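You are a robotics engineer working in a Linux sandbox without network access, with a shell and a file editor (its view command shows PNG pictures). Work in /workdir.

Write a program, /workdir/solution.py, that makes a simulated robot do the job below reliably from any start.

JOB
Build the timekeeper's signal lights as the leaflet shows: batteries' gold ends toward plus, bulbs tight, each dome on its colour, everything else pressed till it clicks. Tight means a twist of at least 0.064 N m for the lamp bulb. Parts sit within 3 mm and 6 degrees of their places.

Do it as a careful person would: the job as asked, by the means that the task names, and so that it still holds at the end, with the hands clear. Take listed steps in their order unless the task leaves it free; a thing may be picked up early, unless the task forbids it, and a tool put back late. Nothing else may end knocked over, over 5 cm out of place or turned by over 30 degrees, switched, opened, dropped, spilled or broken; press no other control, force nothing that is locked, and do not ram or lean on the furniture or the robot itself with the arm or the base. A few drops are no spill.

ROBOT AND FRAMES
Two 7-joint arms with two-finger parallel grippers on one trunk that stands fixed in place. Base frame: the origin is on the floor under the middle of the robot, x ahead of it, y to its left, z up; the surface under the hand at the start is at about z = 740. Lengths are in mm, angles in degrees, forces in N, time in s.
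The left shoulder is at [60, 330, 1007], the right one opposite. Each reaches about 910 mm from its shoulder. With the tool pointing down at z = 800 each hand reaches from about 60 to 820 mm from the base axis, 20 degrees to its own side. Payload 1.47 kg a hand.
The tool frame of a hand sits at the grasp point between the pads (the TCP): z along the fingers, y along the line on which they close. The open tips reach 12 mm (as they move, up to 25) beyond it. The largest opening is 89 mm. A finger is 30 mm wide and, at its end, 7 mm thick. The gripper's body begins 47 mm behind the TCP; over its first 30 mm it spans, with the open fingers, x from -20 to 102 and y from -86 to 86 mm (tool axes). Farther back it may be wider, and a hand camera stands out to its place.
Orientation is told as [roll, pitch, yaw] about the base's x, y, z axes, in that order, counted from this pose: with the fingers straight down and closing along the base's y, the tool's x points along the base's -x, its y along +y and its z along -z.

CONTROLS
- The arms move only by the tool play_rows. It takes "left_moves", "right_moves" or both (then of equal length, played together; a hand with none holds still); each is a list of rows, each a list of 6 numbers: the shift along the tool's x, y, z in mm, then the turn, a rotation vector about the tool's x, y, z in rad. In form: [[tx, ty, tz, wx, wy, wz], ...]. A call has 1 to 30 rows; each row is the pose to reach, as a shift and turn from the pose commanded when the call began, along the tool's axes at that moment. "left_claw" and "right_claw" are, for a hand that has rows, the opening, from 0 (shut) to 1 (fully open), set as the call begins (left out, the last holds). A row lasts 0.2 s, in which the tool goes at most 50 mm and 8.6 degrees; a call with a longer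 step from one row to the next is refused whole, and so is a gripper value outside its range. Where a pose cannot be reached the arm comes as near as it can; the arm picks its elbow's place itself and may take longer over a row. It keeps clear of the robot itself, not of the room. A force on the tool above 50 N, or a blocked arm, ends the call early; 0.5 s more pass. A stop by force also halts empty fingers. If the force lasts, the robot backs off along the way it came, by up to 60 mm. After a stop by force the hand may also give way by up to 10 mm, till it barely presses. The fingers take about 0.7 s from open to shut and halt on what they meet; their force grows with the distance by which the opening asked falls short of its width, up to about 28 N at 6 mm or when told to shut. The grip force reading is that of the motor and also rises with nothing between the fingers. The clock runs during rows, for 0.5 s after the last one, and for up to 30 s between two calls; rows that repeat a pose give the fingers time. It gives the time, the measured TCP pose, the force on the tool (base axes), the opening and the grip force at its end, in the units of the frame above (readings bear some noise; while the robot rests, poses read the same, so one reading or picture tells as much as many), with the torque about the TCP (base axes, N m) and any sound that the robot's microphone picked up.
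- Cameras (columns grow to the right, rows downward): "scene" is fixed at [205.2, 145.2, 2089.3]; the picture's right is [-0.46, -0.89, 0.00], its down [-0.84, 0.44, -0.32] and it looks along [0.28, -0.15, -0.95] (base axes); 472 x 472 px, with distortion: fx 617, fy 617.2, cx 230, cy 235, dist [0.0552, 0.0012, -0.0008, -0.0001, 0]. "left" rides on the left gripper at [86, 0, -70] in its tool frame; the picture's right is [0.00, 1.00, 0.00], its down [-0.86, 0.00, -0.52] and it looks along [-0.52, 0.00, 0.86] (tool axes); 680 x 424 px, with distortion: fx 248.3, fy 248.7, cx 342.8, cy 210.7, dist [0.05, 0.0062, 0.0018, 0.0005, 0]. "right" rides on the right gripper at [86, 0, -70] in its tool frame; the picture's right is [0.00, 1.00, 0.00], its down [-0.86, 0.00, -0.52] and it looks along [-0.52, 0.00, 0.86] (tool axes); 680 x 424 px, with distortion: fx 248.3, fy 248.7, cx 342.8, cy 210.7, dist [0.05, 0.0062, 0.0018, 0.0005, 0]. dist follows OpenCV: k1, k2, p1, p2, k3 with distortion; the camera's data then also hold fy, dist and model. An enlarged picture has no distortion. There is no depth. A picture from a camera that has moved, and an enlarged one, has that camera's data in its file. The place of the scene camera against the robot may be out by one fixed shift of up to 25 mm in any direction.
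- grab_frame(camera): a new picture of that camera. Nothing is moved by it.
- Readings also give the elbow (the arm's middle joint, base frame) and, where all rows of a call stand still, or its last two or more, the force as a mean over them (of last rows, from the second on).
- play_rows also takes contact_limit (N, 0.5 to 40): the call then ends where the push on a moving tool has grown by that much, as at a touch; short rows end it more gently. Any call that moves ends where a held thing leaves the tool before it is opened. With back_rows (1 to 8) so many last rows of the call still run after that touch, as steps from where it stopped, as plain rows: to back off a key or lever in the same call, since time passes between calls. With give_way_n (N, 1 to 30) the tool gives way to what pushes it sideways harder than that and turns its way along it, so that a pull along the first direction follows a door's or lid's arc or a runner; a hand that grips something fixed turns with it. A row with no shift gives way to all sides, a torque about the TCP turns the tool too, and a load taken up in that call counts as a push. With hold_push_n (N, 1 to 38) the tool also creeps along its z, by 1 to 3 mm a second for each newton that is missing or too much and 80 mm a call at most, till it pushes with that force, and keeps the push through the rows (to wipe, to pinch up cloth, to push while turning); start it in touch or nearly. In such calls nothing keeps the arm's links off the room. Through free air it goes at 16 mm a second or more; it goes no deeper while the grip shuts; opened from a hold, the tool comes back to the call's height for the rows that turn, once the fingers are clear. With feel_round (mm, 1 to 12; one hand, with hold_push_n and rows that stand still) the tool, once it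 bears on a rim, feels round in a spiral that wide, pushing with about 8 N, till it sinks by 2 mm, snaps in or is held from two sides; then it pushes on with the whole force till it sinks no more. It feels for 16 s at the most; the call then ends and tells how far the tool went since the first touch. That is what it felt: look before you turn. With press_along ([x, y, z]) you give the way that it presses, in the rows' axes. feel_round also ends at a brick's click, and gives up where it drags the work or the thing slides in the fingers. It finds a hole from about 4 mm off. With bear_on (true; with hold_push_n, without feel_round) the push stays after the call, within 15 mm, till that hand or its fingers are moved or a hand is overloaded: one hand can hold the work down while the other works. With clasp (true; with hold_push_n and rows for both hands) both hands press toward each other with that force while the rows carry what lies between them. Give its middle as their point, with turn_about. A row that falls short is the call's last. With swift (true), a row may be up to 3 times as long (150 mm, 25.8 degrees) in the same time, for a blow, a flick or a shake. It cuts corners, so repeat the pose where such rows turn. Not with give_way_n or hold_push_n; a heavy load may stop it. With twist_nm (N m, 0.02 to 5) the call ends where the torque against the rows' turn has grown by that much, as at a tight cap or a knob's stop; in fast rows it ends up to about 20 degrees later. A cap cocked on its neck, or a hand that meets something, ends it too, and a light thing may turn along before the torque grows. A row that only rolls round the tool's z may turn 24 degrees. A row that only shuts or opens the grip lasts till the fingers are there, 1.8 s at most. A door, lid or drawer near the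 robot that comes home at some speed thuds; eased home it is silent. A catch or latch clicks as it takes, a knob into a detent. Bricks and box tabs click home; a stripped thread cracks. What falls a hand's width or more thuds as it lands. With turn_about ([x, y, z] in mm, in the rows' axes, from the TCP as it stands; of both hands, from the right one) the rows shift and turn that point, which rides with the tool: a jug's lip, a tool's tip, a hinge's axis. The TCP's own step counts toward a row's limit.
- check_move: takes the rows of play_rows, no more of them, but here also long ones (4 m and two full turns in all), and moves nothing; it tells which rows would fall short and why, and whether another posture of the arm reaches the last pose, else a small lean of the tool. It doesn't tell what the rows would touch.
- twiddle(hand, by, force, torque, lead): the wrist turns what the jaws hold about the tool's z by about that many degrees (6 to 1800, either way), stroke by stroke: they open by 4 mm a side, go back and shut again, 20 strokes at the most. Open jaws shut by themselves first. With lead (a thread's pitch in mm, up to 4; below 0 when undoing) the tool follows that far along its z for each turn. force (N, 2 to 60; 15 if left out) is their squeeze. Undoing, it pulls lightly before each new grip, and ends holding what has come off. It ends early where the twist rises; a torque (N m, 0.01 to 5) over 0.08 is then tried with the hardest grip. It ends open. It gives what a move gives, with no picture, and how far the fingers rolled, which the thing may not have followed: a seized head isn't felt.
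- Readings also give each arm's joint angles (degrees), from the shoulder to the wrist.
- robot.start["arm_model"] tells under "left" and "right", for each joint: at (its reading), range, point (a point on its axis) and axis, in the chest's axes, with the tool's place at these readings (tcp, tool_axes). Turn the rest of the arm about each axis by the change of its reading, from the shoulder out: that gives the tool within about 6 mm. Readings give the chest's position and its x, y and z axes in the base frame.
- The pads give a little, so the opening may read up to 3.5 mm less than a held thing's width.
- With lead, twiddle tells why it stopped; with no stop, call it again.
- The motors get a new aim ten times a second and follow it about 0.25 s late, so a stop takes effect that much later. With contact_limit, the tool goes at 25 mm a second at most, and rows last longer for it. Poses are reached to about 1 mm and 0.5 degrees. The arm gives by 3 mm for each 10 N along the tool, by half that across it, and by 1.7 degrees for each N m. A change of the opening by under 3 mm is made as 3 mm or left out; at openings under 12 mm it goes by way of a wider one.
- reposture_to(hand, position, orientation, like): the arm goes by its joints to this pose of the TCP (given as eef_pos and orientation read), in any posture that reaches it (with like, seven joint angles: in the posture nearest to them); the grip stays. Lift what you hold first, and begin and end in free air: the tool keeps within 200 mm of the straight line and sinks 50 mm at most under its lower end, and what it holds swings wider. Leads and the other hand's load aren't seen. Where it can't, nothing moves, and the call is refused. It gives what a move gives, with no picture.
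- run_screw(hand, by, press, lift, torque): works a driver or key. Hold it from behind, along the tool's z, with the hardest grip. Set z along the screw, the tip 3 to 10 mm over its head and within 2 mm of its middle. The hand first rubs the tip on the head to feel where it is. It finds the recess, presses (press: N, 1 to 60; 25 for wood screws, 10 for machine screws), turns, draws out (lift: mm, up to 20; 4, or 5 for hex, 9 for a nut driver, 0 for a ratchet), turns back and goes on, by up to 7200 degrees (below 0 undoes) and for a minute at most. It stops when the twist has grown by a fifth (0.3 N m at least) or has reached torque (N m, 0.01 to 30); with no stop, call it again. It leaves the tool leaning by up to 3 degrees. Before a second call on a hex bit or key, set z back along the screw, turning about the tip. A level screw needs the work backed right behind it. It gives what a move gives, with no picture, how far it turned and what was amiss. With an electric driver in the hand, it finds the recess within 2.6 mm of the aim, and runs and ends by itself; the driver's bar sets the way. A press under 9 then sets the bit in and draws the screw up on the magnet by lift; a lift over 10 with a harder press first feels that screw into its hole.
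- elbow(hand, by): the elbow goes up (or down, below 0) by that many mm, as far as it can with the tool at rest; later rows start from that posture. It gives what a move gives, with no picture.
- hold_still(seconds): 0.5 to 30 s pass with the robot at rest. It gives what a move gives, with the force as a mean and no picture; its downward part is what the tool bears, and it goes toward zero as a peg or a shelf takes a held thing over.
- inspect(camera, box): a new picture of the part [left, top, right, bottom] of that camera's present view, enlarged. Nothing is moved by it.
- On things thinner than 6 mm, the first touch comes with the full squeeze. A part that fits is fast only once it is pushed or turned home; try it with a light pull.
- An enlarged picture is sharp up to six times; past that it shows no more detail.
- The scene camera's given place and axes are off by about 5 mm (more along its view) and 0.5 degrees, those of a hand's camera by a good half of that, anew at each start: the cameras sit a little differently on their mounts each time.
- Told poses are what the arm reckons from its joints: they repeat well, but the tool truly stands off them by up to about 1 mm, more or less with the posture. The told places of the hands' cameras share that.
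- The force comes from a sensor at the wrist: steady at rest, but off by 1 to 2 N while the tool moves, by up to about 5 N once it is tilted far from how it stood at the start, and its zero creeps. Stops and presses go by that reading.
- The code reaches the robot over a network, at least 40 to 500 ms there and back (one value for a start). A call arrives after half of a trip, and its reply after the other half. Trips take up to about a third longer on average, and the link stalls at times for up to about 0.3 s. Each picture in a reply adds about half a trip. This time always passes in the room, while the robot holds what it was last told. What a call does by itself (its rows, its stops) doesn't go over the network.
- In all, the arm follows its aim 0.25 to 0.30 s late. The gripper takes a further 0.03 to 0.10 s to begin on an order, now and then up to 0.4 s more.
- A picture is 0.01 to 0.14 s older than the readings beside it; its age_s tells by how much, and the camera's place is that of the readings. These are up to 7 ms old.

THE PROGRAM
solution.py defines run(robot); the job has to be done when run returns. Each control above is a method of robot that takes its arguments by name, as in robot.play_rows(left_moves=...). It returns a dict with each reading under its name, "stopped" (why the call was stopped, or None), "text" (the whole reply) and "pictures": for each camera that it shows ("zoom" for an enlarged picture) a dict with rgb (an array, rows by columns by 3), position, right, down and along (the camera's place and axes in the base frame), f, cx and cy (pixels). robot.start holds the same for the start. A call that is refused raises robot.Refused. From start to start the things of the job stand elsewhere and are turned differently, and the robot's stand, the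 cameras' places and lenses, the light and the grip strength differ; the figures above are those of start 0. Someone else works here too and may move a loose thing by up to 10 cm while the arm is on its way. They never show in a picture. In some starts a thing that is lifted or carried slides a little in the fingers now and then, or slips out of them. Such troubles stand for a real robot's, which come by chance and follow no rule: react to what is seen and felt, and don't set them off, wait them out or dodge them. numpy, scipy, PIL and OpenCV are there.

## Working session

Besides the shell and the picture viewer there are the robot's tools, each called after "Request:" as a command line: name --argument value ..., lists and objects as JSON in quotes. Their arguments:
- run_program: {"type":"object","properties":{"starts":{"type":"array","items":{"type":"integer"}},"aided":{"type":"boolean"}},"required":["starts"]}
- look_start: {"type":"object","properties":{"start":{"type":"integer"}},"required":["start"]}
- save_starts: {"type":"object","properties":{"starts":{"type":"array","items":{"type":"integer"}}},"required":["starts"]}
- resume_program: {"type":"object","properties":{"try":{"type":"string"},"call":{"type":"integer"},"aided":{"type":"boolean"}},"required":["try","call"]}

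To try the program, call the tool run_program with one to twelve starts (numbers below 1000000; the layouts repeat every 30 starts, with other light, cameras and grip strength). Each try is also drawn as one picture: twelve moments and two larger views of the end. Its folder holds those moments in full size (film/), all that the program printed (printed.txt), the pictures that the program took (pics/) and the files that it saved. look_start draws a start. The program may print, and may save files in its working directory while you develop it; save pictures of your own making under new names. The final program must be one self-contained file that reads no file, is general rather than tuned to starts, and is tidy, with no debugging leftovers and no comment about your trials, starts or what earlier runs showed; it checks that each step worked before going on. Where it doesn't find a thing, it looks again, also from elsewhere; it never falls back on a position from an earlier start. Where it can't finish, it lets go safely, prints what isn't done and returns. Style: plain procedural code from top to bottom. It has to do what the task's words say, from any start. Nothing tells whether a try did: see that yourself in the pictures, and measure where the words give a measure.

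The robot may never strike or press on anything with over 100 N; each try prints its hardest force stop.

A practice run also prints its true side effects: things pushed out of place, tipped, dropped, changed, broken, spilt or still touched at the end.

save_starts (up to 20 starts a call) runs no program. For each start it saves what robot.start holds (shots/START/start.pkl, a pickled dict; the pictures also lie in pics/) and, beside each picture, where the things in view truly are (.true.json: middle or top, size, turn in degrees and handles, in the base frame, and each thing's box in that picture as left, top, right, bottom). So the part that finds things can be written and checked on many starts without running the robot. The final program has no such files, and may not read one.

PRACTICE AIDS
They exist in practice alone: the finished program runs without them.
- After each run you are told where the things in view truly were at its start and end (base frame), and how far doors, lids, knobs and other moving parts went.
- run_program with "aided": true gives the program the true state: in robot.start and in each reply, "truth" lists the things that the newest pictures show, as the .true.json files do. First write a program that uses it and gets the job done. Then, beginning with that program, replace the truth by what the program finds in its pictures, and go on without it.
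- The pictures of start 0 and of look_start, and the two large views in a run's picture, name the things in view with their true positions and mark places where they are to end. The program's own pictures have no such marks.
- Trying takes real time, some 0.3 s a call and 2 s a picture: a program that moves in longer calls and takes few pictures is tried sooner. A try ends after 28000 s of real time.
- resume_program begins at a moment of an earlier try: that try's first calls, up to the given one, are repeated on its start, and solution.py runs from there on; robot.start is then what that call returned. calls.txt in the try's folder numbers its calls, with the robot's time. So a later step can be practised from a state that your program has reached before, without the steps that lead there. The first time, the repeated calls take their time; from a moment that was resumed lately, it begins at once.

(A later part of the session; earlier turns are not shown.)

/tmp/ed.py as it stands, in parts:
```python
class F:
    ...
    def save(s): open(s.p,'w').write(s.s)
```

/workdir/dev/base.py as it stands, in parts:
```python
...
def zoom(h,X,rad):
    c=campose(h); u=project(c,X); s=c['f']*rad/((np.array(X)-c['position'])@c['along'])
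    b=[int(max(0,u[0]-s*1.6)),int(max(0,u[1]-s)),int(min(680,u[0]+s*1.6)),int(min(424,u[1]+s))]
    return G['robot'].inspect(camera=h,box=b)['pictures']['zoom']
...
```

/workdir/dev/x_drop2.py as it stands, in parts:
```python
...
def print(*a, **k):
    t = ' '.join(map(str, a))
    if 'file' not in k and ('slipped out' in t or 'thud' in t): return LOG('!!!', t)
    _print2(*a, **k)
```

Request:
run_program --starts '[2082,2083,2084,2085,2086,2087,2088,2089,2090,2091,2092,2093]'

```text
start 2082: the program ran to its end; ended at 1023 s after 493 calls; force stops 0; side effects: none; picture: runs/053_start2082/film.png
truly, at the start (base frame, mm): signal case middle [573.0, -17.0, 769.0], turned -90.0 degrees; lamp reflector middle [741.0, -211.0, 748.0], turned 153.0 degrees; lamp reflector middle [527.0, -279.0, 748.0], turned 49.0 degrees; lamp reflector middle [606.0, -287.0, 748.0], turned 115.0 degrees; thick battery middle [401.0, 249.0, 753.0], turned 119.0 degrees; thick battery middle [479.0, 245.0, 753.0], turned 176.0 degrees; battery cover middle [679.0, 268.0, 756.0], turned 5.0 degrees; lamp bulb middle [502.0, -346.0, 752.0], turned 19.0 degrees; lamp bulb middle [392.0, 7.0, 752.0], turned 22.0 degrees; lamp bulb middle [738.0, -352.0, 752.0], turned 12.0 degrees; green dome middle [727.0, -98.0, 767.0], turned 23.0 degrees; amber dome middle [416.0, -228.0, 767.0], turned 30.0 degrees; red dome middle [708.0, 41.0, 767.0], turned 27.0 degrees; button cap middle [413.0, -78.0, 750.0], turned -54.0 degrees; battery rest middle [548.0, 178.0, 745.0], turned -90.0 degrees; bulb holder middle [583.0, -207.0, 750.0], turned -90.0 degrees
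truly, at the end (base frame, mm): signal case middle [573.0, -17.0, 769.0], turned -90.0 degrees; lamp reflector middle [607.0, -100.0, 786.0], turned -178.0 degrees; lamp reflector middle [607.0, 65.0, 786.0], turned -82.0 degrees; lamp reflector middle [607.0, -18.0, 786.0], turned -34.0 degrees; thick battery middle [529.0, 6.0, 793.0], turned -90.0 degrees; thick battery middle [529.0, 60.0, 793.0], turned -90.0 degrees; battery cover middle [529.0, 33.0, 795.0], turned -90.0 degrees; lamp bulb middle [607.0, -99.0, 809.0], turned -140.0 degrees; lamp bulb middle [607.0, 65.0, 809.0], turned 156.0 degrees; lamp bulb middle [607.0, -17.0, 809.0], turned -156.0 degrees; green dome middle [607.0, 65.0, 812.0], turned 136.0 degrees; amber dome middle [607.0, -17.0, 812.0], turned -52.0 degrees; red dome middle [607.0, -99.0, 812.0], turned -22.0 degrees; button cap middle [529.0, -92.0, 792.0], turned 64.0 degrees; blue club t-shirt middle [438.0, 684.0, 781.0], its own corners (two of the hem, then the upper outer ends) [[302.0, 728.0, 742.0], [438.0, 702.0, 741.0], [352.0, 607.0, 743.0], [368.0, 763.0, 741.0]], the middle of its top edge [578.0, 675.0, 749.0], 13% lying open

start 2083: the program ran to its end; ended at 1180 s after 518 calls; force stops 0; side effects: none; picture: runs/053_start2083/film.png
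truly, at the start (base frame, mm): signal case middle [623.0, -67.0, 769.0], turned -90.0 degrees; lamp reflector middle [478.0, -277.0, 748.0], turned 162.0 degrees; lamp reflector middle [393.0, -321.0, 748.0], turned -139.0 degrees; lamp reflector middle [763.0, -39.0, 748.0], turned -166.0 degrees; thick battery middle [431.0, 130.0, 753.0], turned -57.0 degrees; thick battery middle [740.0, 233.0, 753.0], turned -141.0 degrees; battery cover middle [463.0, 218.0, 756.0], turned 13.0 degrees; lamp bulb middle [764.0, -220.0, 752.0], turned -129.0 degrees; lamp bulb middle [444.0, -90.0, 752.0], turned 171.0 degrees; lamp bulb middle [666.0, -472.0, 752.0], turned 117.0 degrees; green dome middle [620.0, -353.0, 767.0], turned -26.0 degrees; amber dome middle [801.0, -371.0, 767.0], turned 25.0 degrees; red dome middle [721.0, 155.0, 767.0], turned -89.0 degrees; button cap middle [491.0, 48.0, 750.0], turned 179.0 degrees; bulb holder middle [633.0, -257.0, 750.0], turned -90.0 degrees; battery rest middle [598.0, 128.0, 745.0], turned -90.0 degrees
truly, at the end (base frame, mm): signal case middle [623.0, -67.0, 769.0], turned -90.0 degrees; lamp reflector middle [658.0, 15.0, 786.0], turned -16.0 degrees; lamp reflector middle [658.0, -67.0, 786.0], turned 164.0 degrees; lamp reflector middle [658.0, -149.0, 786.0], turned -176.0 degrees; thick battery middle [579.0, -44.0, 793.0], turned -90.0 degrees; thick battery middle [579.0, 10.0, 793.0], turned -89.0 degrees; battery cover middle [579.0, -17.0, 795.0], turned -90.0 degrees; lamp bulb middle [657.0, -149.0, 809.0], turned -169.0 degrees; lamp bulb middle [657.0, -67.0, 809.0], turned 77.0 degrees; lamp bulb middle [657.0, 15.0, 809.0], turned -142.0 degrees; green dome middle [657.0, 15.0, 812.0], turned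 60.0 degrees; amber dome middle [657.0, -67.0, 812.0], turned -50.0 degrees; red dome middle [657.0, -149.0, 812.0], turned -166.0 degrees; button cap middle [579.0, -142.0, 792.0], turned -46.0 degrees; blue club t-shirt middle [488.0, 634.0, 781.0], its own corners (two of the hem, then the upper outer ends) [[352.0, 678.0, 742.0], [488.0, 652.0, 741.0], [402.0, 557.0, 743.0], [418.0, 713.0, 741.0]], the middle of its top edge [628.0, 625.0, 749.0], 13% lying open
Setback: the reflector sits too badly in the fingers

start 2084: the program ran to its end; ended at 1234 s after 539 calls; force stops 1, the hardest at 50 N; side effects: none; picture: runs/053_start2084/film.png
truly, at the start (base frame, mm): signal case middle [584.0, -25.0, 769.0], turned -89.0 degrees; lamp reflector middle [718.0, -332.0, 748.0], turned -92.0 degrees; lamp reflector middle [737.0, -219.0, 748.0], turned 70.0 degrees; lamp reflector middle [541.0, -299.0, 748.0], turned 17.0 degrees; thick battery middle [434.0, 221.0, 753.0], turned 80.0 degrees; thick battery middle [711.0, 53.0, 753.0], turned 117.0 degrees; battery cover middle [758.0, 272.0, 756.0], turned 78.0 degrees; lamp bulb middle [619.0, -432.0, 752.0], turned -93.0 degrees; lamp bulb middle [316.0, -89.0, 752.0], turned 169.0 degrees; lamp bulb middle [447.0, -278.0, 752.0], turned -107.0 degrees; green dome middle [717.0, -20.0, 773.0], turned -176.0 degrees; amber dome middle [720.0, -135.0, 773.0], turned 172.0 degrees; red dome middle [437.0, 21.0, 767.0], turned 127.0 degrees; button cap middle [485.0, 273.0, 750.0], turned -176.0 degrees; battery rest middle [548.0, 178.0, 745.0], turned -90.0 degrees; bulb holder middle [583.0, -207.0, 750.0], turned -90.0 degrees
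truly, at the end (base frame, mm): signal case middle [585.0, -25.0, 769.0], turned -89.0 degrees; lamp reflector middle [619.0, -25.0, 786.0], turned 0.0 degrees; lamp reflector middle [621.0, -107.0, 786.0], turned 85.0 degrees; lamp reflector middle [617.0, 57.0, 786.0], turned 19.0 degrees; thick battery middle [539.0, 51.0, 793.0], turned -89.0 degrees; thick battery middle [540.0, -3.0, 793.0], turned -88.0 degrees; battery cover middle [539.0, 24.0, 795.0], turned 91.0 degrees; lamp bulb middle [621.0, -106.0, 809.0], turned -146.0 degrees; lamp bulb middle [617.0, 58.0, 809.0], turned -135.0 degrees; lamp bulb middle [619.0, -24.0, 809.0], turned -143.0 degrees; green dome middle [617.0, 58.0, 812.0], turned -173.0 degrees; amber dome middle [619.0, -24.0, 812.0], turned 158.0 degrees; red dome middle [621.0, -106.0, 812.0], turned -149.0 degrees; button cap middle [543.0, -101.0, 792.0], turned 63.0 degrees
Setback: the fingers did not close on the battery
Setback: the battery is not where it was
Setback: the arm stopped on its way: stopped (left hand): the held thing left the tool; the commanded pose is now the measured one
Setback: the dome has slipped out

start 2085: the program ran to its end; ended at 945 s after 438 calls; force stops 0; side effects: none; picture: runs/053_start2085/film.png
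truly, at the start (base frame, mm): signal case middle [573.0, -67.0, 769.0], turned -90.0 degrees; lamp reflector middle [471.0, -437.0, 748.0], turned -60.0 degrees; lamp reflector middle [448.0, -214.0, 748.0], turned 1.0 degrees; lamp reflector middle [724.0, -55.0, 748.0], turned -128.0 degrees; thick battery middle [467.0, 221.0, 753.0], turned 115.0 degrees; thick battery middle [412.0, -91.0, 753.0], turned -121.0 degrees; battery cover middle [613.0, 307.0, 756.0], turned -6.0 degrees; lamp bulb middle [349.0, -283.0, 752.0], turned -72.0 degrees; lamp bulb middle [290.0, -186.0, 752.0], turned 108.0 degrees; lamp bulb middle [695.0, -376.0, 752.0], turned 175.0 degrees; green dome middle [619.0, 220.0, 767.0], turned -31.0 degrees; amber dome middle [722.0, -206.0, 767.0], turned -17.0 degrees; red dome middle [414.0, 59.0, 767.0], turned 140.0 degrees; button cap middle [740.0, 241.0, 750.0], turned 70.0 degrees; battery rest middle [548.0, 128.0, 745.0], turned -90.0 degrees; bulb holder middle [583.0, -257.0, 750.0], turned -90.0 degrees
truly, at the end (base frame, mm): signal case middle [572.0, -67.0, 769.0], turned -89.0 degrees; lamp reflector middle [607.0, -68.0, 786.0], turned -104.0 degrees; lamp reflector middle [606.0, 14.0, 786.0], turned -86.0 degrees; lamp reflector middle [607.0, -150.0, 786.0], turned 80.0 degrees; thick battery middle [528.0, -45.0, 793.0], turned -90.0 degrees; thick battery middle [528.0, 10.0, 793.0], turned -90.0 degrees; battery cover middle [528.0, -18.0, 795.0], turned -89.0 degrees; lamp bulb middle [607.0, -149.0, 809.0], turned 176.0 degrees; lamp bulb middle [606.0, -67.0, 809.0], turned 39.0 degrees; lamp bulb middle [606.0, 15.0, 809.0], turned -48.0 degrees; green dome middle [606.0, 15.0, 812.0], turned 61.0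 degrees; amber dome middle [606.0, -67.0, 812.0], turned -73.0 degrees; red dome middle [607.0, -149.0, 812.0], turned -60.0 degrees; button cap middle [529.0, -143.0, 792.0], turned -3.0 degrees; blue club t-shirt middle [438.0, 634.0, 781.0], its own corners (two of the hem, then the upper outer ends) [[302.0, 678.0, 742.0], [438.0, 653.0, 741.0], [352.0, 557.0, 743.0], [368.0, 713.0, 741.0]], the middle of its top edge [578.0, 625.0, 749.0], 13% lying open

start 2086: the program ran to its end; ended at 1299 s after 526 calls; force stops 0; side effects: none; picture: runs/053_start2086/film.png
truly, at the start (base frame, mm): signal case middle [623.0, -17.0, 769.0], turned -90.0 degrees; lamp reflector middle [384.0, -195.0, 748.0], turned 21.0 degrees; lamp reflector middle [468.0, -111.0, 748.0], turned 8.0 degrees; lamp reflector middle [691.0, -374.0, 748.0], turned -112.0 degrees; thick battery middle [596.0, 233.0, 753.0], turned 20.0 degrees; thick battery middle [436.0, 40.0, 753.0], turned 94.0 degrees; battery cover middle [746.0, 355.0, 756.0], turned -79.0 degrees; lamp bulb middle [614.0, -369.0, 752.0], turned -58.0 degrees; lamp bulb middle [495.0, -8.0, 752.0], turned 94.0 degrees; lamp bulb middle [436.0, -44.0, 752.0], turned 22.0 degrees; green dome middle [786.0, 11.0, 773.0], turned -167.0 degrees; amber dome middle [819.0, -257.0, 767.0], turned 0.0 degrees; red dome middle [751.0, 183.0, 767.0], turned -61.0 degrees; button cap middle [418.0, 180.0, 750.0], turned 134.0 degrees; bulb holder middle [633.0, -207.0, 750.0], turned -90.0 degrees; battery rest middle [598.0, 178.0, 745.0], turned -90.0 degrees
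truly, at the end (base frame, mm): signal case middle [622.0, -16.0, 769.0], turned -90.0 degrees; lamp reflector middle [657.0, -99.0, 786.0], turned -20.0 degrees; lamp reflector middle [656.0, 65.0, 786.0], turned -17.0 degrees; lamp reflector middle [656.0, -16.0, 786.0], turned -10.0 degrees; thick battery middle [578.0, 6.0, 793.0], turned -90.0 degrees; thick battery middle [578.0, 61.0, 793.0], turned -90.0 degrees; battery cover middle [578.0, 33.0, 795.0], turned -90.0 degrees; lamp bulb middle [656.0, 66.0, 809.0], turned -141.0 degrees; lamp bulb middle [657.0, -98.0, 809.0], turned -157.0 degrees; lamp bulb middle [656.0, -16.0, 809.0], turned 169.0 degrees; green dome middle [656.0, 66.0, 812.0], turned -165.0 degrees; amber dome middle [656.0, -16.0, 812.0], turned -60.0 degrees; red dome middle [657.0, -98.0, 812.0], turned -150.0 degrees; button cap middle [579.0, -92.0, 792.0], turned 10.0 degrees; blue club t-shirt middle [488.0, 684.0, 781.0], its own corners (two of the hem, then the upper outer ends) [[352.0, 728.0, 742.0], [488.0, 702.0, 741.0], [402.0, 607.0, 743.0], [418.0, 763.0, 741.0]], the middle of its top edge [628.0, 675.0, 749.0], 13% lying open
Setback: the arm stopped on its way: stopped (left hand): the held thing left the tool; the commanded pose is now the measured one

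start 2087: the program ran to its end; ended at 876 s after 445 calls; force stops 0; side effects: none; picture: runs/053_start2087/film.png
truly, at the start (base frame, mm): signal case middle [574.0, -67.0, 769.0], turned -89.0 degrees; lamp reflector middle [372.0, -363.0, 748.0], turned 25.0 degrees; lamp reflector middle [699.0, -411.0, 748.0], turned -104.0 degrees; lamp reflector middle [453.0, -203.0, 748.0], turned 177.0 degrees; thick battery middle [720.0, 138.0, 753.0], turned 118.0 degrees; thick battery middle [424.0, 132.0, 753.0], turned -88.0 degrees; battery cover middle [607.0, 330.0, 756.0], turned 167.0 degrees; lamp bulb middle [342.0, -209.0, 752.0], turned 132.0 degrees; lamp bulb middle [433.0, -273.0, 752.0], turned -163.0 degrees; lamp bulb middle [528.0, -410.0, 752.0], turned 113.0 degrees; green dome middle [708.0, -119.0, 773.0], turned -177.0 degrees; amber dome middle [727.0, -223.0, 767.0], turned -42.0 degrees; red dome middle [382.0, -72.0, 767.0], turned -41.0 degrees; button cap middle [646.0, 241.0, 750.0], turned -29.0 degrees; battery rest middle [548.0, 128.0, 745.0], turned -90.0 degrees; bulb holder middle [583.0, -257.0, 750.0], turned -90.0 degrees
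truly, at the end (base frame, mm): signal case middle [573.0, -68.0, 769.0], turned -89.0 degrees; lamp reflector middle [607.0, -68.0, 786.0], turned 167.0 degrees; lamp reflector middle [606.0, 14.0, 786.0], turned 29.0 degrees; thick battery middle [529.0, -45.0, 793.0], turned -90.0 degrees; thick battery middle [528.0, 9.0, 793.0], turned -89.0 degrees; battery cover middle [529.0, -18.0, 795.0], turned 91.0 degrees; lamp bulb middle [608.0, -149.0, 809.0], turned -127.0 degrees; lamp bulb middle [606.0, 15.0, 809.0], turned -153.0 degrees; lamp bulb middle [607.0, -67.0, 809.0], turned -141.0 degrees; green dome middle [606.0, 15.0, 812.0], turned 126.0 degrees; amber dome middle [607.0, -67.0, 812.0], turned -104.0 degrees; red dome middle [608.0, -149.0, 812.0], turned -164.0 degrees; button cap middle [530.0, -143.0, 792.0], turned -153.0 degrees; blue club t-shirt middle [438.0, 634.0, 781.0], its own corners (two of the hem, then the upper outer ends) [[302.0, 678.0, 742.0], [438.0, 652.0, 741.0], [352.0, 557.0, 743.0], [368.0, 713.0, 741.0]], the middle of its top edge [578.0, 625.0, 749.0], 13% lying open

start 2088: the program ran to its end; ended at 1099 s after 548 calls; force stops 0; side effects: none; picture: runs/053_start2088/film.png
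truly, at the start (base frame, mm): signal case middle [428.0, -68.0, 769.0], turned -86.0 degrees; lamp reflector middle [688.0, -395.0, 748.0], turned -83.0 degrees; lamp reflector middle [606.0, -123.0, 748.0], turned 72.0 degrees; lamp reflector middle [740.0, -285.0, 748.0], turned -159.0 degrees; thick battery middle [703.0, 127.0, 753.0], turned -34.0 degrees; thick battery middle [596.0, -45.0, 753.0], turned 65.0 degrees; battery cover middle [527.0, 316.0, 756.0], turned -86.0 degrees; lamp bulb middle [677.0, -173.0, 752.0], turned 74.0 degrees; lamp bulb middle [597.0, -387.0, 752.0], turned -32.0 degrees; lamp bulb middle [739.0, -159.0, 752.0], turned -90.0 degrees; green dome middle [724.0, -45.0, 767.0], turned -98.0 degrees; amber dome middle [709.0, 39.0, 767.0], turned 114.0 degrees; red dome middle [792.0, 245.0, 767.0], turned 126.0 degrees; button cap middle [558.0, 35.0, 750.0], turned 96.0 degrees; bulb holder middle [583.0, -257.0, 750.0], turned -90.0 degrees; battery rest middle [548.0, 128.0, 745.0], turned -90.0 degrees
truly, at the end (base frame, mm): signal case middle [429.0, -69.0, 769.0], turned -87.0 degrees; lamp reflector middle [467.0, -149.0, 786.0], turned 137.0 degrees; lamp reflector middle [458.0, 15.0, 786.0], turned -90.0 degrees; lamp reflector middle [463.0, -67.0, 786.0], turned 141.0 degrees; thick battery middle [381.0, 5.0, 793.0], turned -87.0 degrees; thick battery middle [384.0, -49.0, 793.0], turned -87.0 degrees; battery cover middle [382.0, -22.0, 795.0], turned 93.0 degrees; lamp bulb middle [463.0, -67.0, 809.0], turned -4.0 degrees; lamp bulb middle [458.0, 15.0, 809.0], turned -18.0 degrees; lamp bulb middle [467.0, -149.0, 809.0], turned 23.0 degrees; green dome middle [458.0, 15.0, 812.0], turned 3.0 degrees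; amber dome middle [463.0, -67.0, 812.0], turned -26.0 degrees; red dome middle [467.0, -149.0, 812.0], turned 94.0 degrees; button cap middle [389.0, -147.0, 792.0], turned 38.0 degrees; blue club t-shirt middle [438.0, 634.0, 781.0], its own corners (two of the hem, then the upper outer ends) [[302.0, 678.0, 742.0], [438.0, 652.0, 741.0], [352.0, 557.0, 743.0], [368.0, 713.0, 741.0]], the middle of its top edge [578.0, 625.0, 749.0], 13% lying open
Setback: the arm stopped on its way: stopped (left hand): the held thing left the tool; the commanded pose is now the measured one

start 2089: the program ran to its end; ended at 1100 s after 529 calls; force stops 0; side effects: none; picture: runs/053_start2089/film.png
truly, at the start (base frame, mm): signal case middle [573.0, 33.0, 769.0], turned -90.0 degrees; lamp reflector middle [428.0, 23.0, 748.0], turned 71.0 degrees; lamp reflector middle [370.0, -229.0, 748.0], turned -105.0 degrees; lamp reflector middle [630.0, -280.0, 748.0], turned -171.0 degrees; thick battery middle [439.0, 164.0, 753.0], turned -37.0 degrees; thick battery middle [583.0, 330.0, 753.0], turned -137.0 degrees; battery cover middle [709.0, 256.0, 756.0], turned 25.0 degrees; lamp bulb middle [438.0, -244.0, 752.0], turned 130.0 degrees; lamp bulb middle [400.0, -135.0, 752.0], turned -25.0 degrees; lamp bulb middle [722.0, 56.0, 752.0], turned -79.0 degrees; green dome middle [710.0, -26.0, 767.0], turned 32.0 degrees; amber dome middle [729.0, -149.0, 767.0], turned -120.0 degrees; red dome middle [726.0, 146.0, 767.0], turned -31.0 degrees; button cap middle [380.0, 233.0, 750.0], turned 157.0 degrees; bulb holder middle [583.0, -157.0, 750.0], turned -90.0 degrees; battery rest middle [548.0, 228.0, 745.0], turned -90.0 degrees
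truly, at the end (base frame, mm): signal case middle [572.0, 33.0, 769.0], turned -90.0 degrees; lamp reflector middle [607.0, 114.0, 786.0], turned -40.0 degrees; lamp reflector middle [606.0, -50.0, 786.0], turned -179.0 degrees; lamp reflector middle [606.0, 33.0, 786.0], turned -154.0 degrees; thick battery middle [528.0, 110.0, 793.0], turned -90.0 degrees; thick battery middle [528.0, 55.0, 793.0], turned -90.0 degrees; battery cover middle [528.0, 82.0, 795.0], turned -90.0 degrees; lamp bulb middle [606.0, 115.0, 809.0], turned -134.0 degrees; lamp bulb middle [606.0, 33.0, 809.0], turned -142.0 degrees; lamp bulb middle [606.0, -49.0, 809.0], turned -122.0 degrees; green dome middle [606.0, 115.0, 812.0], turned 69.0 degrees; amber dome middle [606.0, 33.0, 812.0], turned -37.0 degrees; red dome middle [606.0, -49.0, 812.0], turned -137.0 degrees; button cap middle [528.0, -43.0, 792.0], turned -28.0 degrees; blue club t-shirt middle [438.0, 734.0, 781.0], its own corners (two of the hem, then the upper outer ends) [[302.0, 778.0, 742.0], [438.0, 752.0, 741.0], [352.0, 657.0, 743.0], [368.0, 813.0, 741.0]], the middle of its top edge [578.0, 725.0, 749.0], 13% lying open
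Setback: the battery has slipped out

start 2090: the program ran to its end; ended at 1109 s after 572 calls; force stops 0; side effects: none; picture: runs/053_start2090/film.png
truly, at the start (base frame, mm): signal case middle [580.0, 89.0, 769.0], turned -92.0 degrees; lamp reflector middle [717.0, -52.0, 748.0], turned -69.0 degrees; lamp reflector middle [396.0, -3.0, 748.0], turned -57.0 degrees; lamp reflector middle [469.0, -180.0, 748.0], turned -104.0 degrees; thick battery middle [445.0, 99.0, 753.0], turned 137.0 degrees; thick battery middle [389.0, 309.0, 753.0], turned 49.0 degrees; battery cover middle [655.0, 396.0, 756.0], turned -163.0 degrees; lamp bulb middle [570.0, -197.0, 752.0], turned -113.0 degrees; lamp bulb middle [332.0, -93.0, 752.0], turned 114.0 degrees; lamp bulb middle [724.0, -192.0, 752.0], turned -23.0 degrees; green dome middle [665.0, 295.0, 767.0], turned 176.0 degrees; amber dome middle [725.0, 46.0, 767.0], turned 137.0 degrees; red dome middle [626.0, 483.0, 767.0], turned 5.0 degrees; button cap middle [360.0, 163.0, 750.0], turned 112.0 degrees; battery rest middle [548.0, 278.0, 745.0], turned -90.0 degrees; bulb holder middle [583.0, -107.0, 750.0], turned -90.0 degrees
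truly, at the end (base frame, mm): signal case middle [579.0, 88.0, 769.0], turned -92.0 degrees; lamp reflector middle [612.0, 5.0, 786.0], turned 153.0 degrees; lamp reflector middle [616.0, 169.0, 786.0], turned 137.0 degrees; lamp reflector middle [613.0, 88.0, 786.0], turned 123.0 degrees; thick battery middle [537.0, 167.0, 793.0], turned -91.0 degrees; thick battery middle [536.0, 112.0, 793.0], turned -92.0 degrees; battery cover middle [537.0, 139.0, 795.0], turned 89.0 degrees; lamp bulb middle [615.0, 169.0, 809.0], turned -116.0 degrees; lamp bulb middle [611.0, 5.0, 809.0], turned -150.0 degrees; green dome middle [615.0, 169.0, 812.0], turned 37.0 degrees; amber dome middle [613.0, 87.0, 812.0], turned -113.0 degrees; red dome middle [611.0, 5.0, 812.0], turned 32.0 degrees; button cap middle [533.0, 15.0, 792.0], turned -151.0 degrees; blue club t-shirt middle [438.0, 784.0, 781.0], its own corners (two of the hem, then the upper outer ends) [[302.0, 828.0, 742.0], [438.0, 802.0, 741.0], [352.0, 707.0, 743.0], [368.0, 863.0, 741.0]], the middle of its top edge [578.0, 775.0, 749.0], 13% lying open
Setback: the battery has slipped out
Setback: the arm stopped on its way: stopped (left hand): the held thing left the tool; the commanded pose is now the measured one

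start 2091: the program ran to its end; ended at 1260 s after 525 calls; force stops 0; side effects: none; picture: runs/053_start2091/film.png
truly, at the start (base frame, mm): signal case middle [670.0, 121.0, 769.0], turned -88.0 degrees; lamp reflector middle [598.0, -256.0, 748.0], turned -83.0 degrees; lamp reflector middle [852.0, -126.0, 748.0], turned -35.0 degrees; lamp reflector middle [544.0, -15.0, 748.0], turned -73.0 degrees; thick battery middle [674.0, 449.0, 753.0], turned 111.0 degrees; thick battery middle [821.0, 128.0, 753.0], turned -55.0 degrees; battery cover middle [790.0, 320.0, 756.0], turned -159.0 degrees; lamp bulb middle [540.0, 173.0, 752.0], turned -104.0 degrees; lamp bulb middle [472.0, 118.0, 752.0], turned 118.0 degrees; lamp bulb middle [485.0, -80.0, 752.0], turned -3.0 degrees; green dome middle [763.0, 438.0, 767.0], turned 161.0 degrees; amber dome middle [415.0, 7.0, 767.0], turned -62.0 degrees; red dome middle [454.0, 279.0, 767.0], turned 80.0 degrees; button cap middle [552.0, 342.0, 750.0], turned 15.0 degrees; bulb holder middle [683.0, -57.0, 750.0], turned -90.0 degrees; battery rest middle [648.0, 328.0, 745.0], turned -90.0 degrees
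truly, at the end (base frame, mm): signal case middle [669.0, 121.0, 769.0], turned -88.0 degrees; lamp reflector middle [703.0, 122.0, 786.0], turned -66.0 degrees; lamp reflector middle [705.0, 39.0, 786.0], turned -74.0 degrees; lamp reflector middle [702.0, 204.0, 786.0], turned 141.0 degrees; thick battery middle [623.0, 197.0, 793.0], turned -88.0 degrees; thick battery middle [625.0, 142.0, 793.0], turned -87.0 degrees; battery cover middle [624.0, 170.0, 795.0], turned -89.0 degrees; lamp bulb middle [705.0, 40.0, 809.0], turned 103.0 degrees; lamp bulb middle [701.0, 204.0, 809.0], turned 174.0 degrees; lamp bulb middle [703.0, 122.0, 809.0], turned 177.0 degrees; green dome middle [701.0, 204.0, 812.0], turned 85.0 degrees; amber dome middle [703.0, 122.0, 812.0], turned -118.0 degrees; red dome middle [705.0, 40.0, 812.0], turned -133.0 degrees; button cap middle [627.0, 45.0, 792.0], turned -47.0 degrees

start 2092: the program ran to its end; ended at 1045 s after 503 calls; force stops 0; side effects: none; picture: runs/053_start2092/film.png
truly, at the start (base frame, mm): signal case middle [573.0, -67.0, 769.0], turned -90.0 degrees; lamp reflector middle [416.0, -311.0, 748.0], turned 14.0 degrees; lamp reflector middle [571.0, -385.0, 748.0], turned -58.0 degrees; lamp reflector middle [443.0, -224.0, 748.0], turned 12.0 degrees; thick battery middle [530.0, 143.0, 758.0], turned -83.0 degrees; thick battery middle [689.0, -32.0, 753.0], turned -105.0 degrees; battery cover middle [728.0, 297.0, 756.0], turned 11.0 degrees; lamp bulb middle [720.0, -109.0, 752.0], turned 173.0 degrees; lamp bulb middle [770.0, -306.0, 752.0], turned 46.0 degrees; lamp bulb middle [347.0, -250.0, 752.0], turned -93.0 degrees; green dome middle [435.0, -127.0,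 767.0], turned 170.0 degrees; amber dome middle [741.0, -206.0, 767.0], turned 27.0 degrees; red dome middle [742.0, 92.0, 767.0], turned 5.0 degrees; button cap middle [663.0, 175.0, 750.0], turned -27.0 degrees; battery rest middle [498.0, 166.0, 745.0], turned -88.0 degrees; bulb holder middle [583.0, -257.0, 750.0], turned -90.0 degrees
truly, at the end (base frame, mm): signal case middle [572.0, -67.0, 769.0], turned -90.0 degrees; lamp reflector middle [606.0, -68.0, 786.0], turned -104.0 degrees; lamp reflector middle [606.0, 14.0, 786.0], turned -59.0 degrees; thick battery middle [528.0, -45.0, 793.0], turned -90.0 degrees; thick battery middle [528.0, 10.0, 793.0], turned -90.0 degrees; battery cover middle [528.0, -17.0, 795.0], turned -90.0 degrees; lamp bulb middle [606.0, 15.0, 809.0], turned -143.0 degrees; green dome middle [606.0, 15.0, 812.0], turned 59.0 degrees; amber dome middle [606.0, -67.0, 812.0], turned -44.0 degrees; red dome middle [606.0, -149.0, 812.0], turned -45.0 degrees; button cap middle [528.0, -142.0, 792.0], turned -87.0 degrees; blue club t-shirt middle [438.0, 634.0, 781.0], its own corners (two of the hem, then the upper outer ends) [[302.0, 678.0, 742.0], [438.0, 652.0, 741.0], [352.0, 557.0, 743.0], [368.0, 713.0, 741.0]], the middle of its top edge [578.0, 625.0, 749.0], 13% lying open

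start 2093: the program ran to its end; ended at 931 s after 467 calls; force stops 0; side effects: none; picture: runs/053_start2093/film.png
truly, at the start (base frame, mm): signal case middle [586.0, 70.0, 769.0], turned -87.0 degrees; lamp reflector middle [421.0, -219.0, 748.0], turned -56.0 degrees; lamp reflector middle [353.0, -79.0, 748.0], turned -165.0 degrees; lamp reflector middle [538.0, -316.0, 748.0], turned 110.0 degrees; thick battery middle [486.0, 431.0, 753.0], turned 2.0 degrees; thick battery middle [680.0, 298.0, 753.0], turned -116.0 degrees; battery cover middle [629.0, 452.0, 756.0], turned 102.0 degrees; lamp bulb middle [507.0, -185.0, 752.0], turned -77.0 degrees; lamp bulb middle [407.0, 122.0, 752.0], turned 52.0 degrees; lamp bulb middle [709.0, -219.0, 752.0], turned 15.0 degrees; green dome middle [742.0, 70.0, 767.0], turned -75.0 degrees; amber dome middle [593.0, -187.0, 767.0], turned -14.0 degrees; red dome middle [744.0, 209.0, 773.0], turned -168.0 degrees; button cap middle [746.0, 327.0, 750.0], turned -41.0 degrees; battery rest middle [548.0, 278.0, 745.0], turned -90.0 degrees; bulb holder middle [583.0, -107.0, 750.0], turned -90.0 degrees
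truly, at the end (base frame, mm): signal case middle [585.0, 70.0, 769.0], turned -86.0 degrees; lamp reflector middle [614.0, 154.0, 786.0], turned 121.0 degrees; thick battery middle [536.0, 144.0, 793.0], turned -86.0 degrees; thick battery middle [540.0, 90.0, 793.0], turned -86.0 degrees; battery cover middle [538.0, 117.0, 795.0], turned 94.0 degrees; lamp bulb middle [619.0, 73.0, 809.0], turned -137.0 degrees; lamp bulb middle [614.0, 154.0, 809.0], turned -100.0 degrees; lamp bulb middle [625.0, -9.0, 809.0], turned -149.0 degrees; green dome middle [614.0, 154.0, 812.0], turned 66.0 degrees; amber dome middle [619.0, 73.0, 812.0], turned -117.0 degrees; red dome middle [625.0, -9.0, 812.0], turned 73.0 degrees; button cap middle [546.0, -7.0, 792.0], turned -95.0 degrees; blue club t-shirt middle [438.0, 784.0, 781.0], its own corners (two of the hem, then the upper outer ends) [[302.0, 828.0, 742.0], [438.0, 802.0, 741.0], [352.0, 707.0, 743.0], [368.0, 863.0, 741.0]], the middle of its top edge [578.0, 775.0, 749.0], 13% lying open
```

```bash
cd /workdir && python3 - <<'E'
from PIL import Image, ImageDraw
import glob
W=Image.new('RGB',(4*400,3*400))
for i,s in enumerate(range(2082,2094)):
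    im=Image.open(f'runs/053_start{s}/film.png').convert('RGB').crop((120,600,520,1000))
    ImageDraw.Draw(im).text((4,4),str(s),fill='white')
    W.paste(im,((i%4)*400,(i//4)*400))
W.save('/tmp/ends053.png')
E
for s in 2087 2090 2092 2093; do ls runs/053_start$s/pics/*.png | wc -l; cat runs/053_start$s/printed.txt; done; cat runs/053_start2092/pics/$(ls runs/053_start2092/pics | grep json | tail -1)
```

```text
118
140
Setback: the battery has slipped out
Setback: the arm stopped on its way: stopped (left hand): the held thing left the tool; the commanded pose is now the measured one
125
119
{"position": [666.7, -208.3, 988.9], "right": [-0.7089, -0.7053, 0.0], "down": [-0.6036, 0.6068, 0.5171], "along": [-0.3647, 0.3666, -0.856], "f": 665.7, "cx": 338.3, "cy": 267.8, "age_s": 0.111}
```

View /tmp/ends053.png

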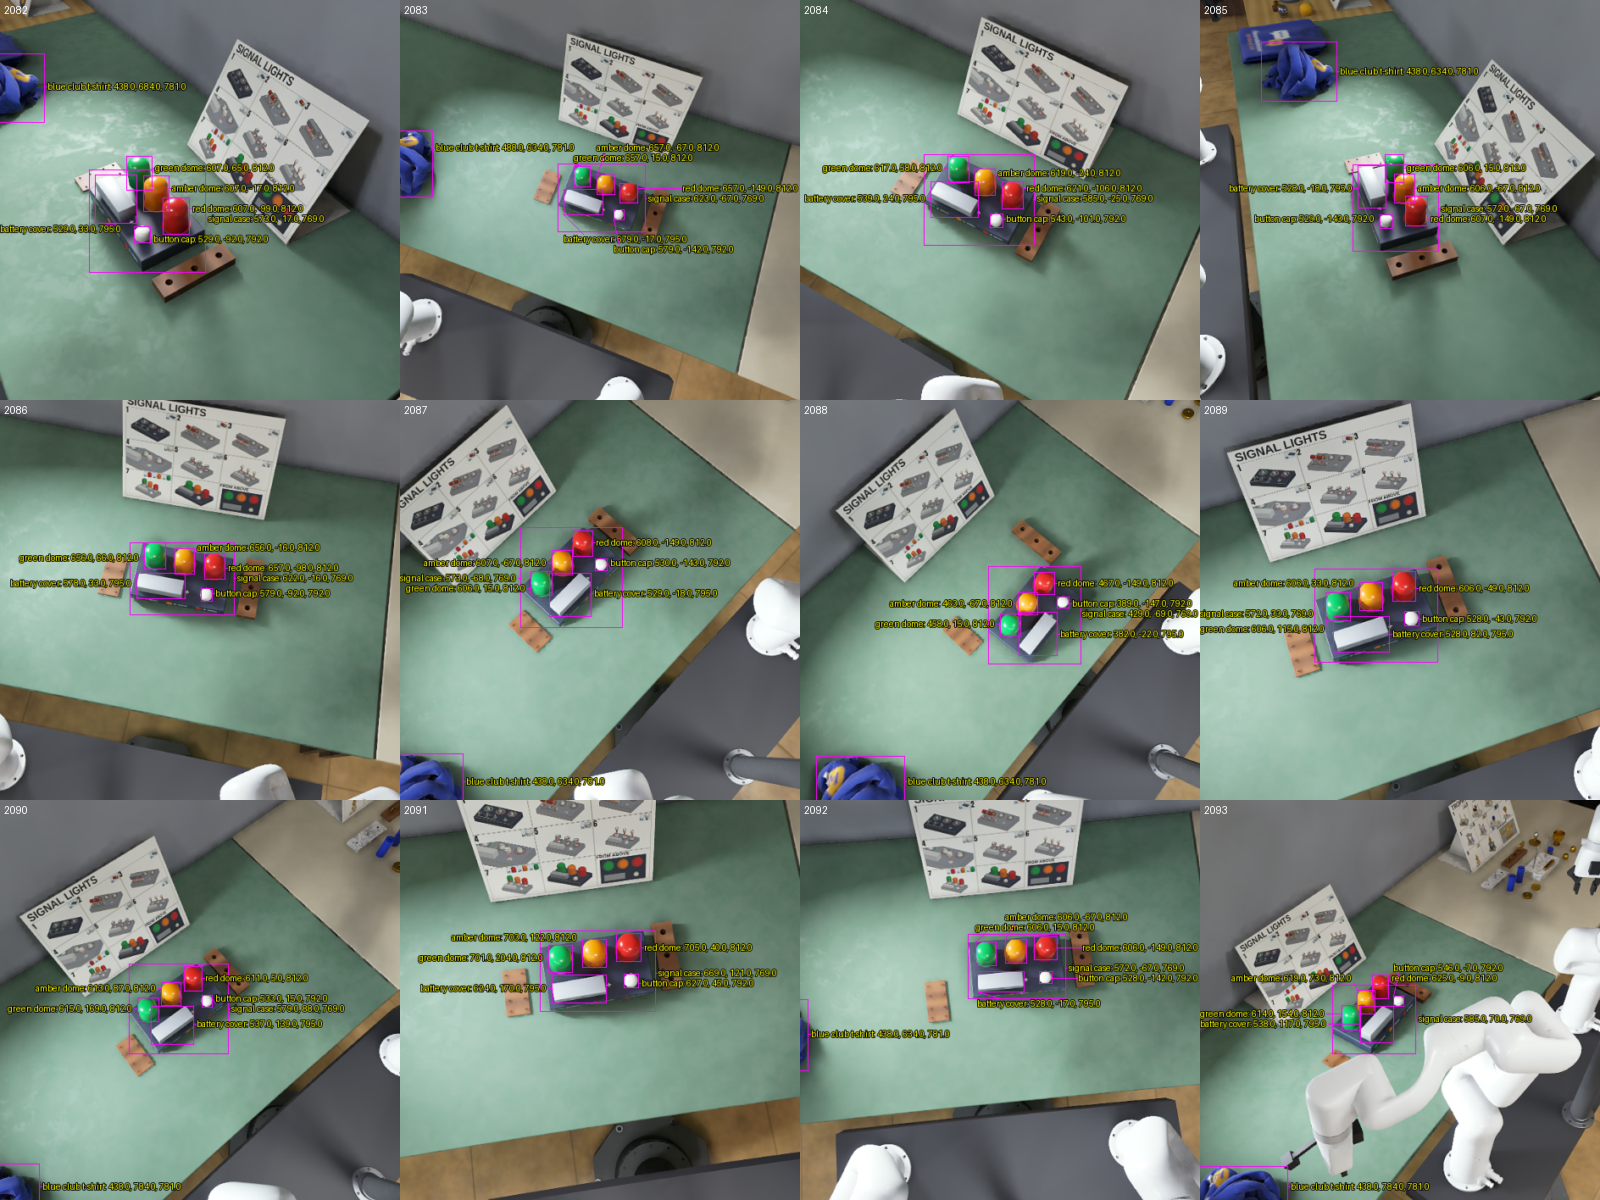

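```bash
cd /workdir && python3 - <<'E'
from PIL import Image, ImageDraw
import glob,os
rows=[]
W=Image.new('RGB',(10*190,8*150))
for r,s in enumerate((2087,2090,2092,2093)):
    fs=sorted(glob.glob(f'runs/053_start{s}/pics/*zoom.png'))
    sel=fs[-34:-14]
    for i,f in enumerate(sel):
        im=Image.open(f).convert('RGB'); im.thumbnail((190,150))
        ImageDraw.Draw(im).text((2,2),f'{s} '+os.path.basename(f)[:3],fill='yellow')
        W.paste(im,((i%10)*190,(r*2+i//10)*150))
W.save('/tmp/pre053.png')
E
```

```text
(no output)
```

View /tmp/pre053.png

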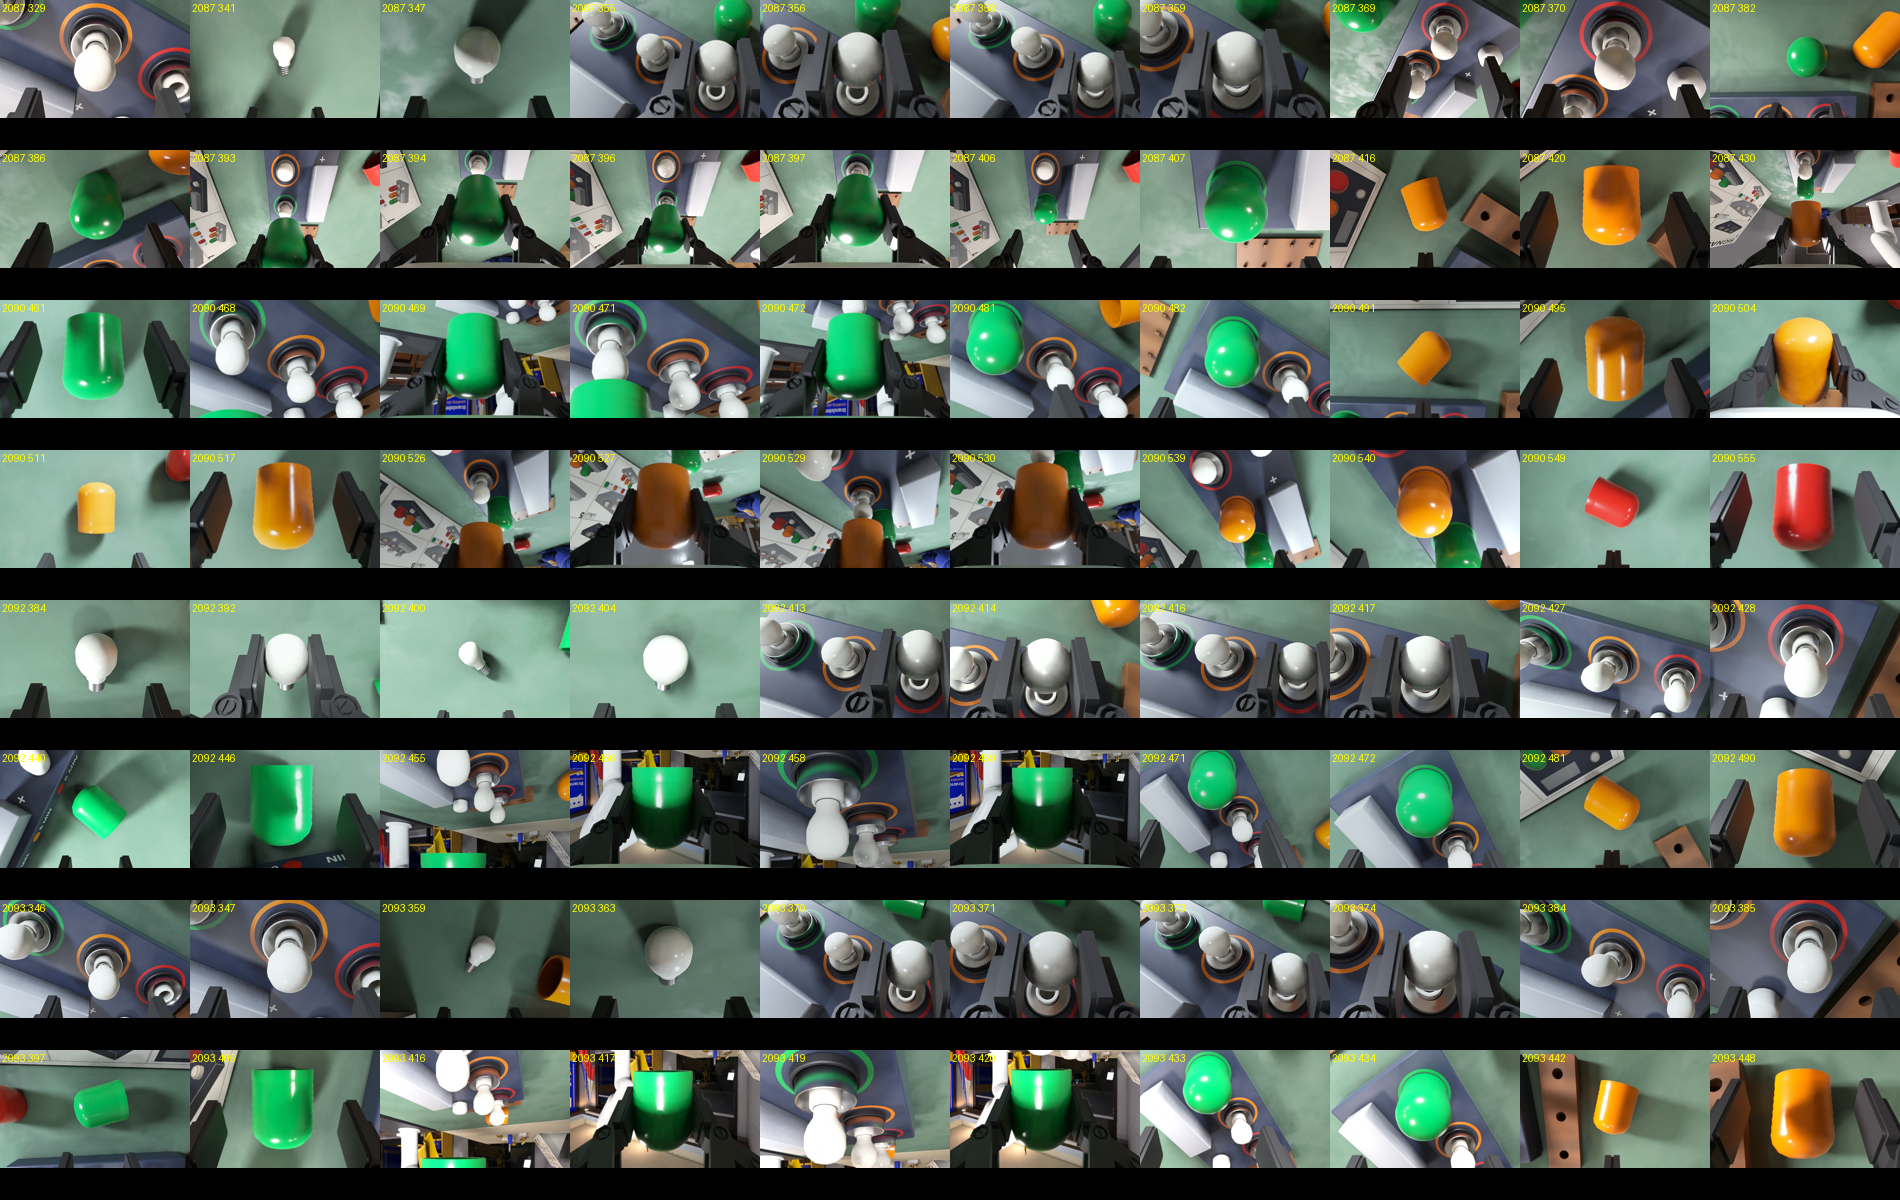

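```bash
cd /workdir && cat runs/053_start2084/printed.txt; python3 - <<'E'
from PIL import Image, ImageDraw
import glob,os
fs=sorted(glob.glob('runs/053_start2084/pics/*zoom.png'))
print(len(fs))
W=Image.new('RGB',(10*190,6*125))
for i,f in enumerate(fs[12:72]):
    im=Image.open(f).convert('RGB'); im.thumbnail((190,125))
    ImageDraw.Draw(im).text((2,2),os.path.basename(f)[:3],fill='yellow')
    W.paste(im,((i%10)*190,(i//10)*125))
W.save('/tmp/p2084.png')
E
sed -n 40,130p runs/053_start2084/calls.txt | tr '\n' ';' | cut -c1-3000
```

```text
Setback: the fingers did not close on the battery
Setback: the battery is not where it was
Setback: the arm stopped on its way: stopped (left hand): the held thing left the tool; the commanded pose is now the measured one
Setback: the dome has slipped out
140
40 108.1 s play_rows;41 111.2 s play_rows;42 113.1 s play_rows;43 115.2 s play_rows;44 116.7 s reposture_to;45 121.8 s reposture_to;46 122.3 s inspect;47 122.9 s inspect;48 125.5 s play_rows;49 125.8 s inspect;50 126.5 s inspect;51 128.2 s play_rows;52 132.3 s play_rows;53 135.6 s play_rows;54 137.5 s play_rows;55 139.6 s play_rows;56 141.9 s reposture_to;57 142.2 s inspect;58 144.7 s play_rows;59 148.0 s reposture_to;60 150.0 s reposture_to;61 152.1 s play_rows;62 152.5 s inspect;63 154.2 s play_rows;64 157.3 s play_rows;65 159.4 s play_rows;66 162.7 s play_rows;67 164.8 s reposture_to;68 166.2 s play_rows;69 166.5 s inspect;70 168.4 s reposture_to;71 168.8 s inspect;72 170.6 s play_rows;73 173.9 s reposture_to;74 175.2 s play_rows;75 177.9 s reposture_to;76 178.3 s inspect;77 181.0 s reposture_to;78 182.3 s play_rows;79 182.7 s inspect;80 184.8 s reposture_to;81 185.2 s inspect;82 187.9 s reposture_to;83 190.0 s play_rows;84 192.6 s reposture_to;85 193.0 s inspect;86 195.2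 s reposture_to;87 195.5 s inspect;88 197.8 s reposture_to;89 198.2 s inspect;90 213.1 s reposture_to;91 213.5 s inspect;92 216.1 s play_rows;93 218.7 s reposture_to;94 220.6 s reposture_to;95 221.0 s inspect;96 222.8 s play_rows;97 226.1 s play_rows;98 228.8 s play_rows;99 230.9 s play_rows;100 232.2 s reposture_to;101 236.2 s reposture_to;102 236.6 s inspect;103 237.2 s inspect;104 239.8 s play_rows;105 240.2 s inspect;106 240.8 s inspect;107 242.6 s play_rows;108 247.1 s play_rows;109 249.0 s play_rows;110 251.1 s play_rows;111 253.0 s play_rows;112 254.2 s reposture_to;113 254.6 s inspect;114 255.2 s inspect;115 257.9 s play_rows;116 260.8 s play_rows;117 263.5 s play_rows;118 266.0 s play_rows;119 267.9 s play_rows;120 270.6 s reposture_to;121 272.7 s play_rows;122 273.1 s inspect;123 275.8 s play_rows;124 279.3 s reposture_to;125 280.6 s reposture_to;126 281.1 s inspect;127 282.8 s play_rows;128 286.1 s play_rows;129 288.0 s play_rows;130 290.1 s play_rows;
```

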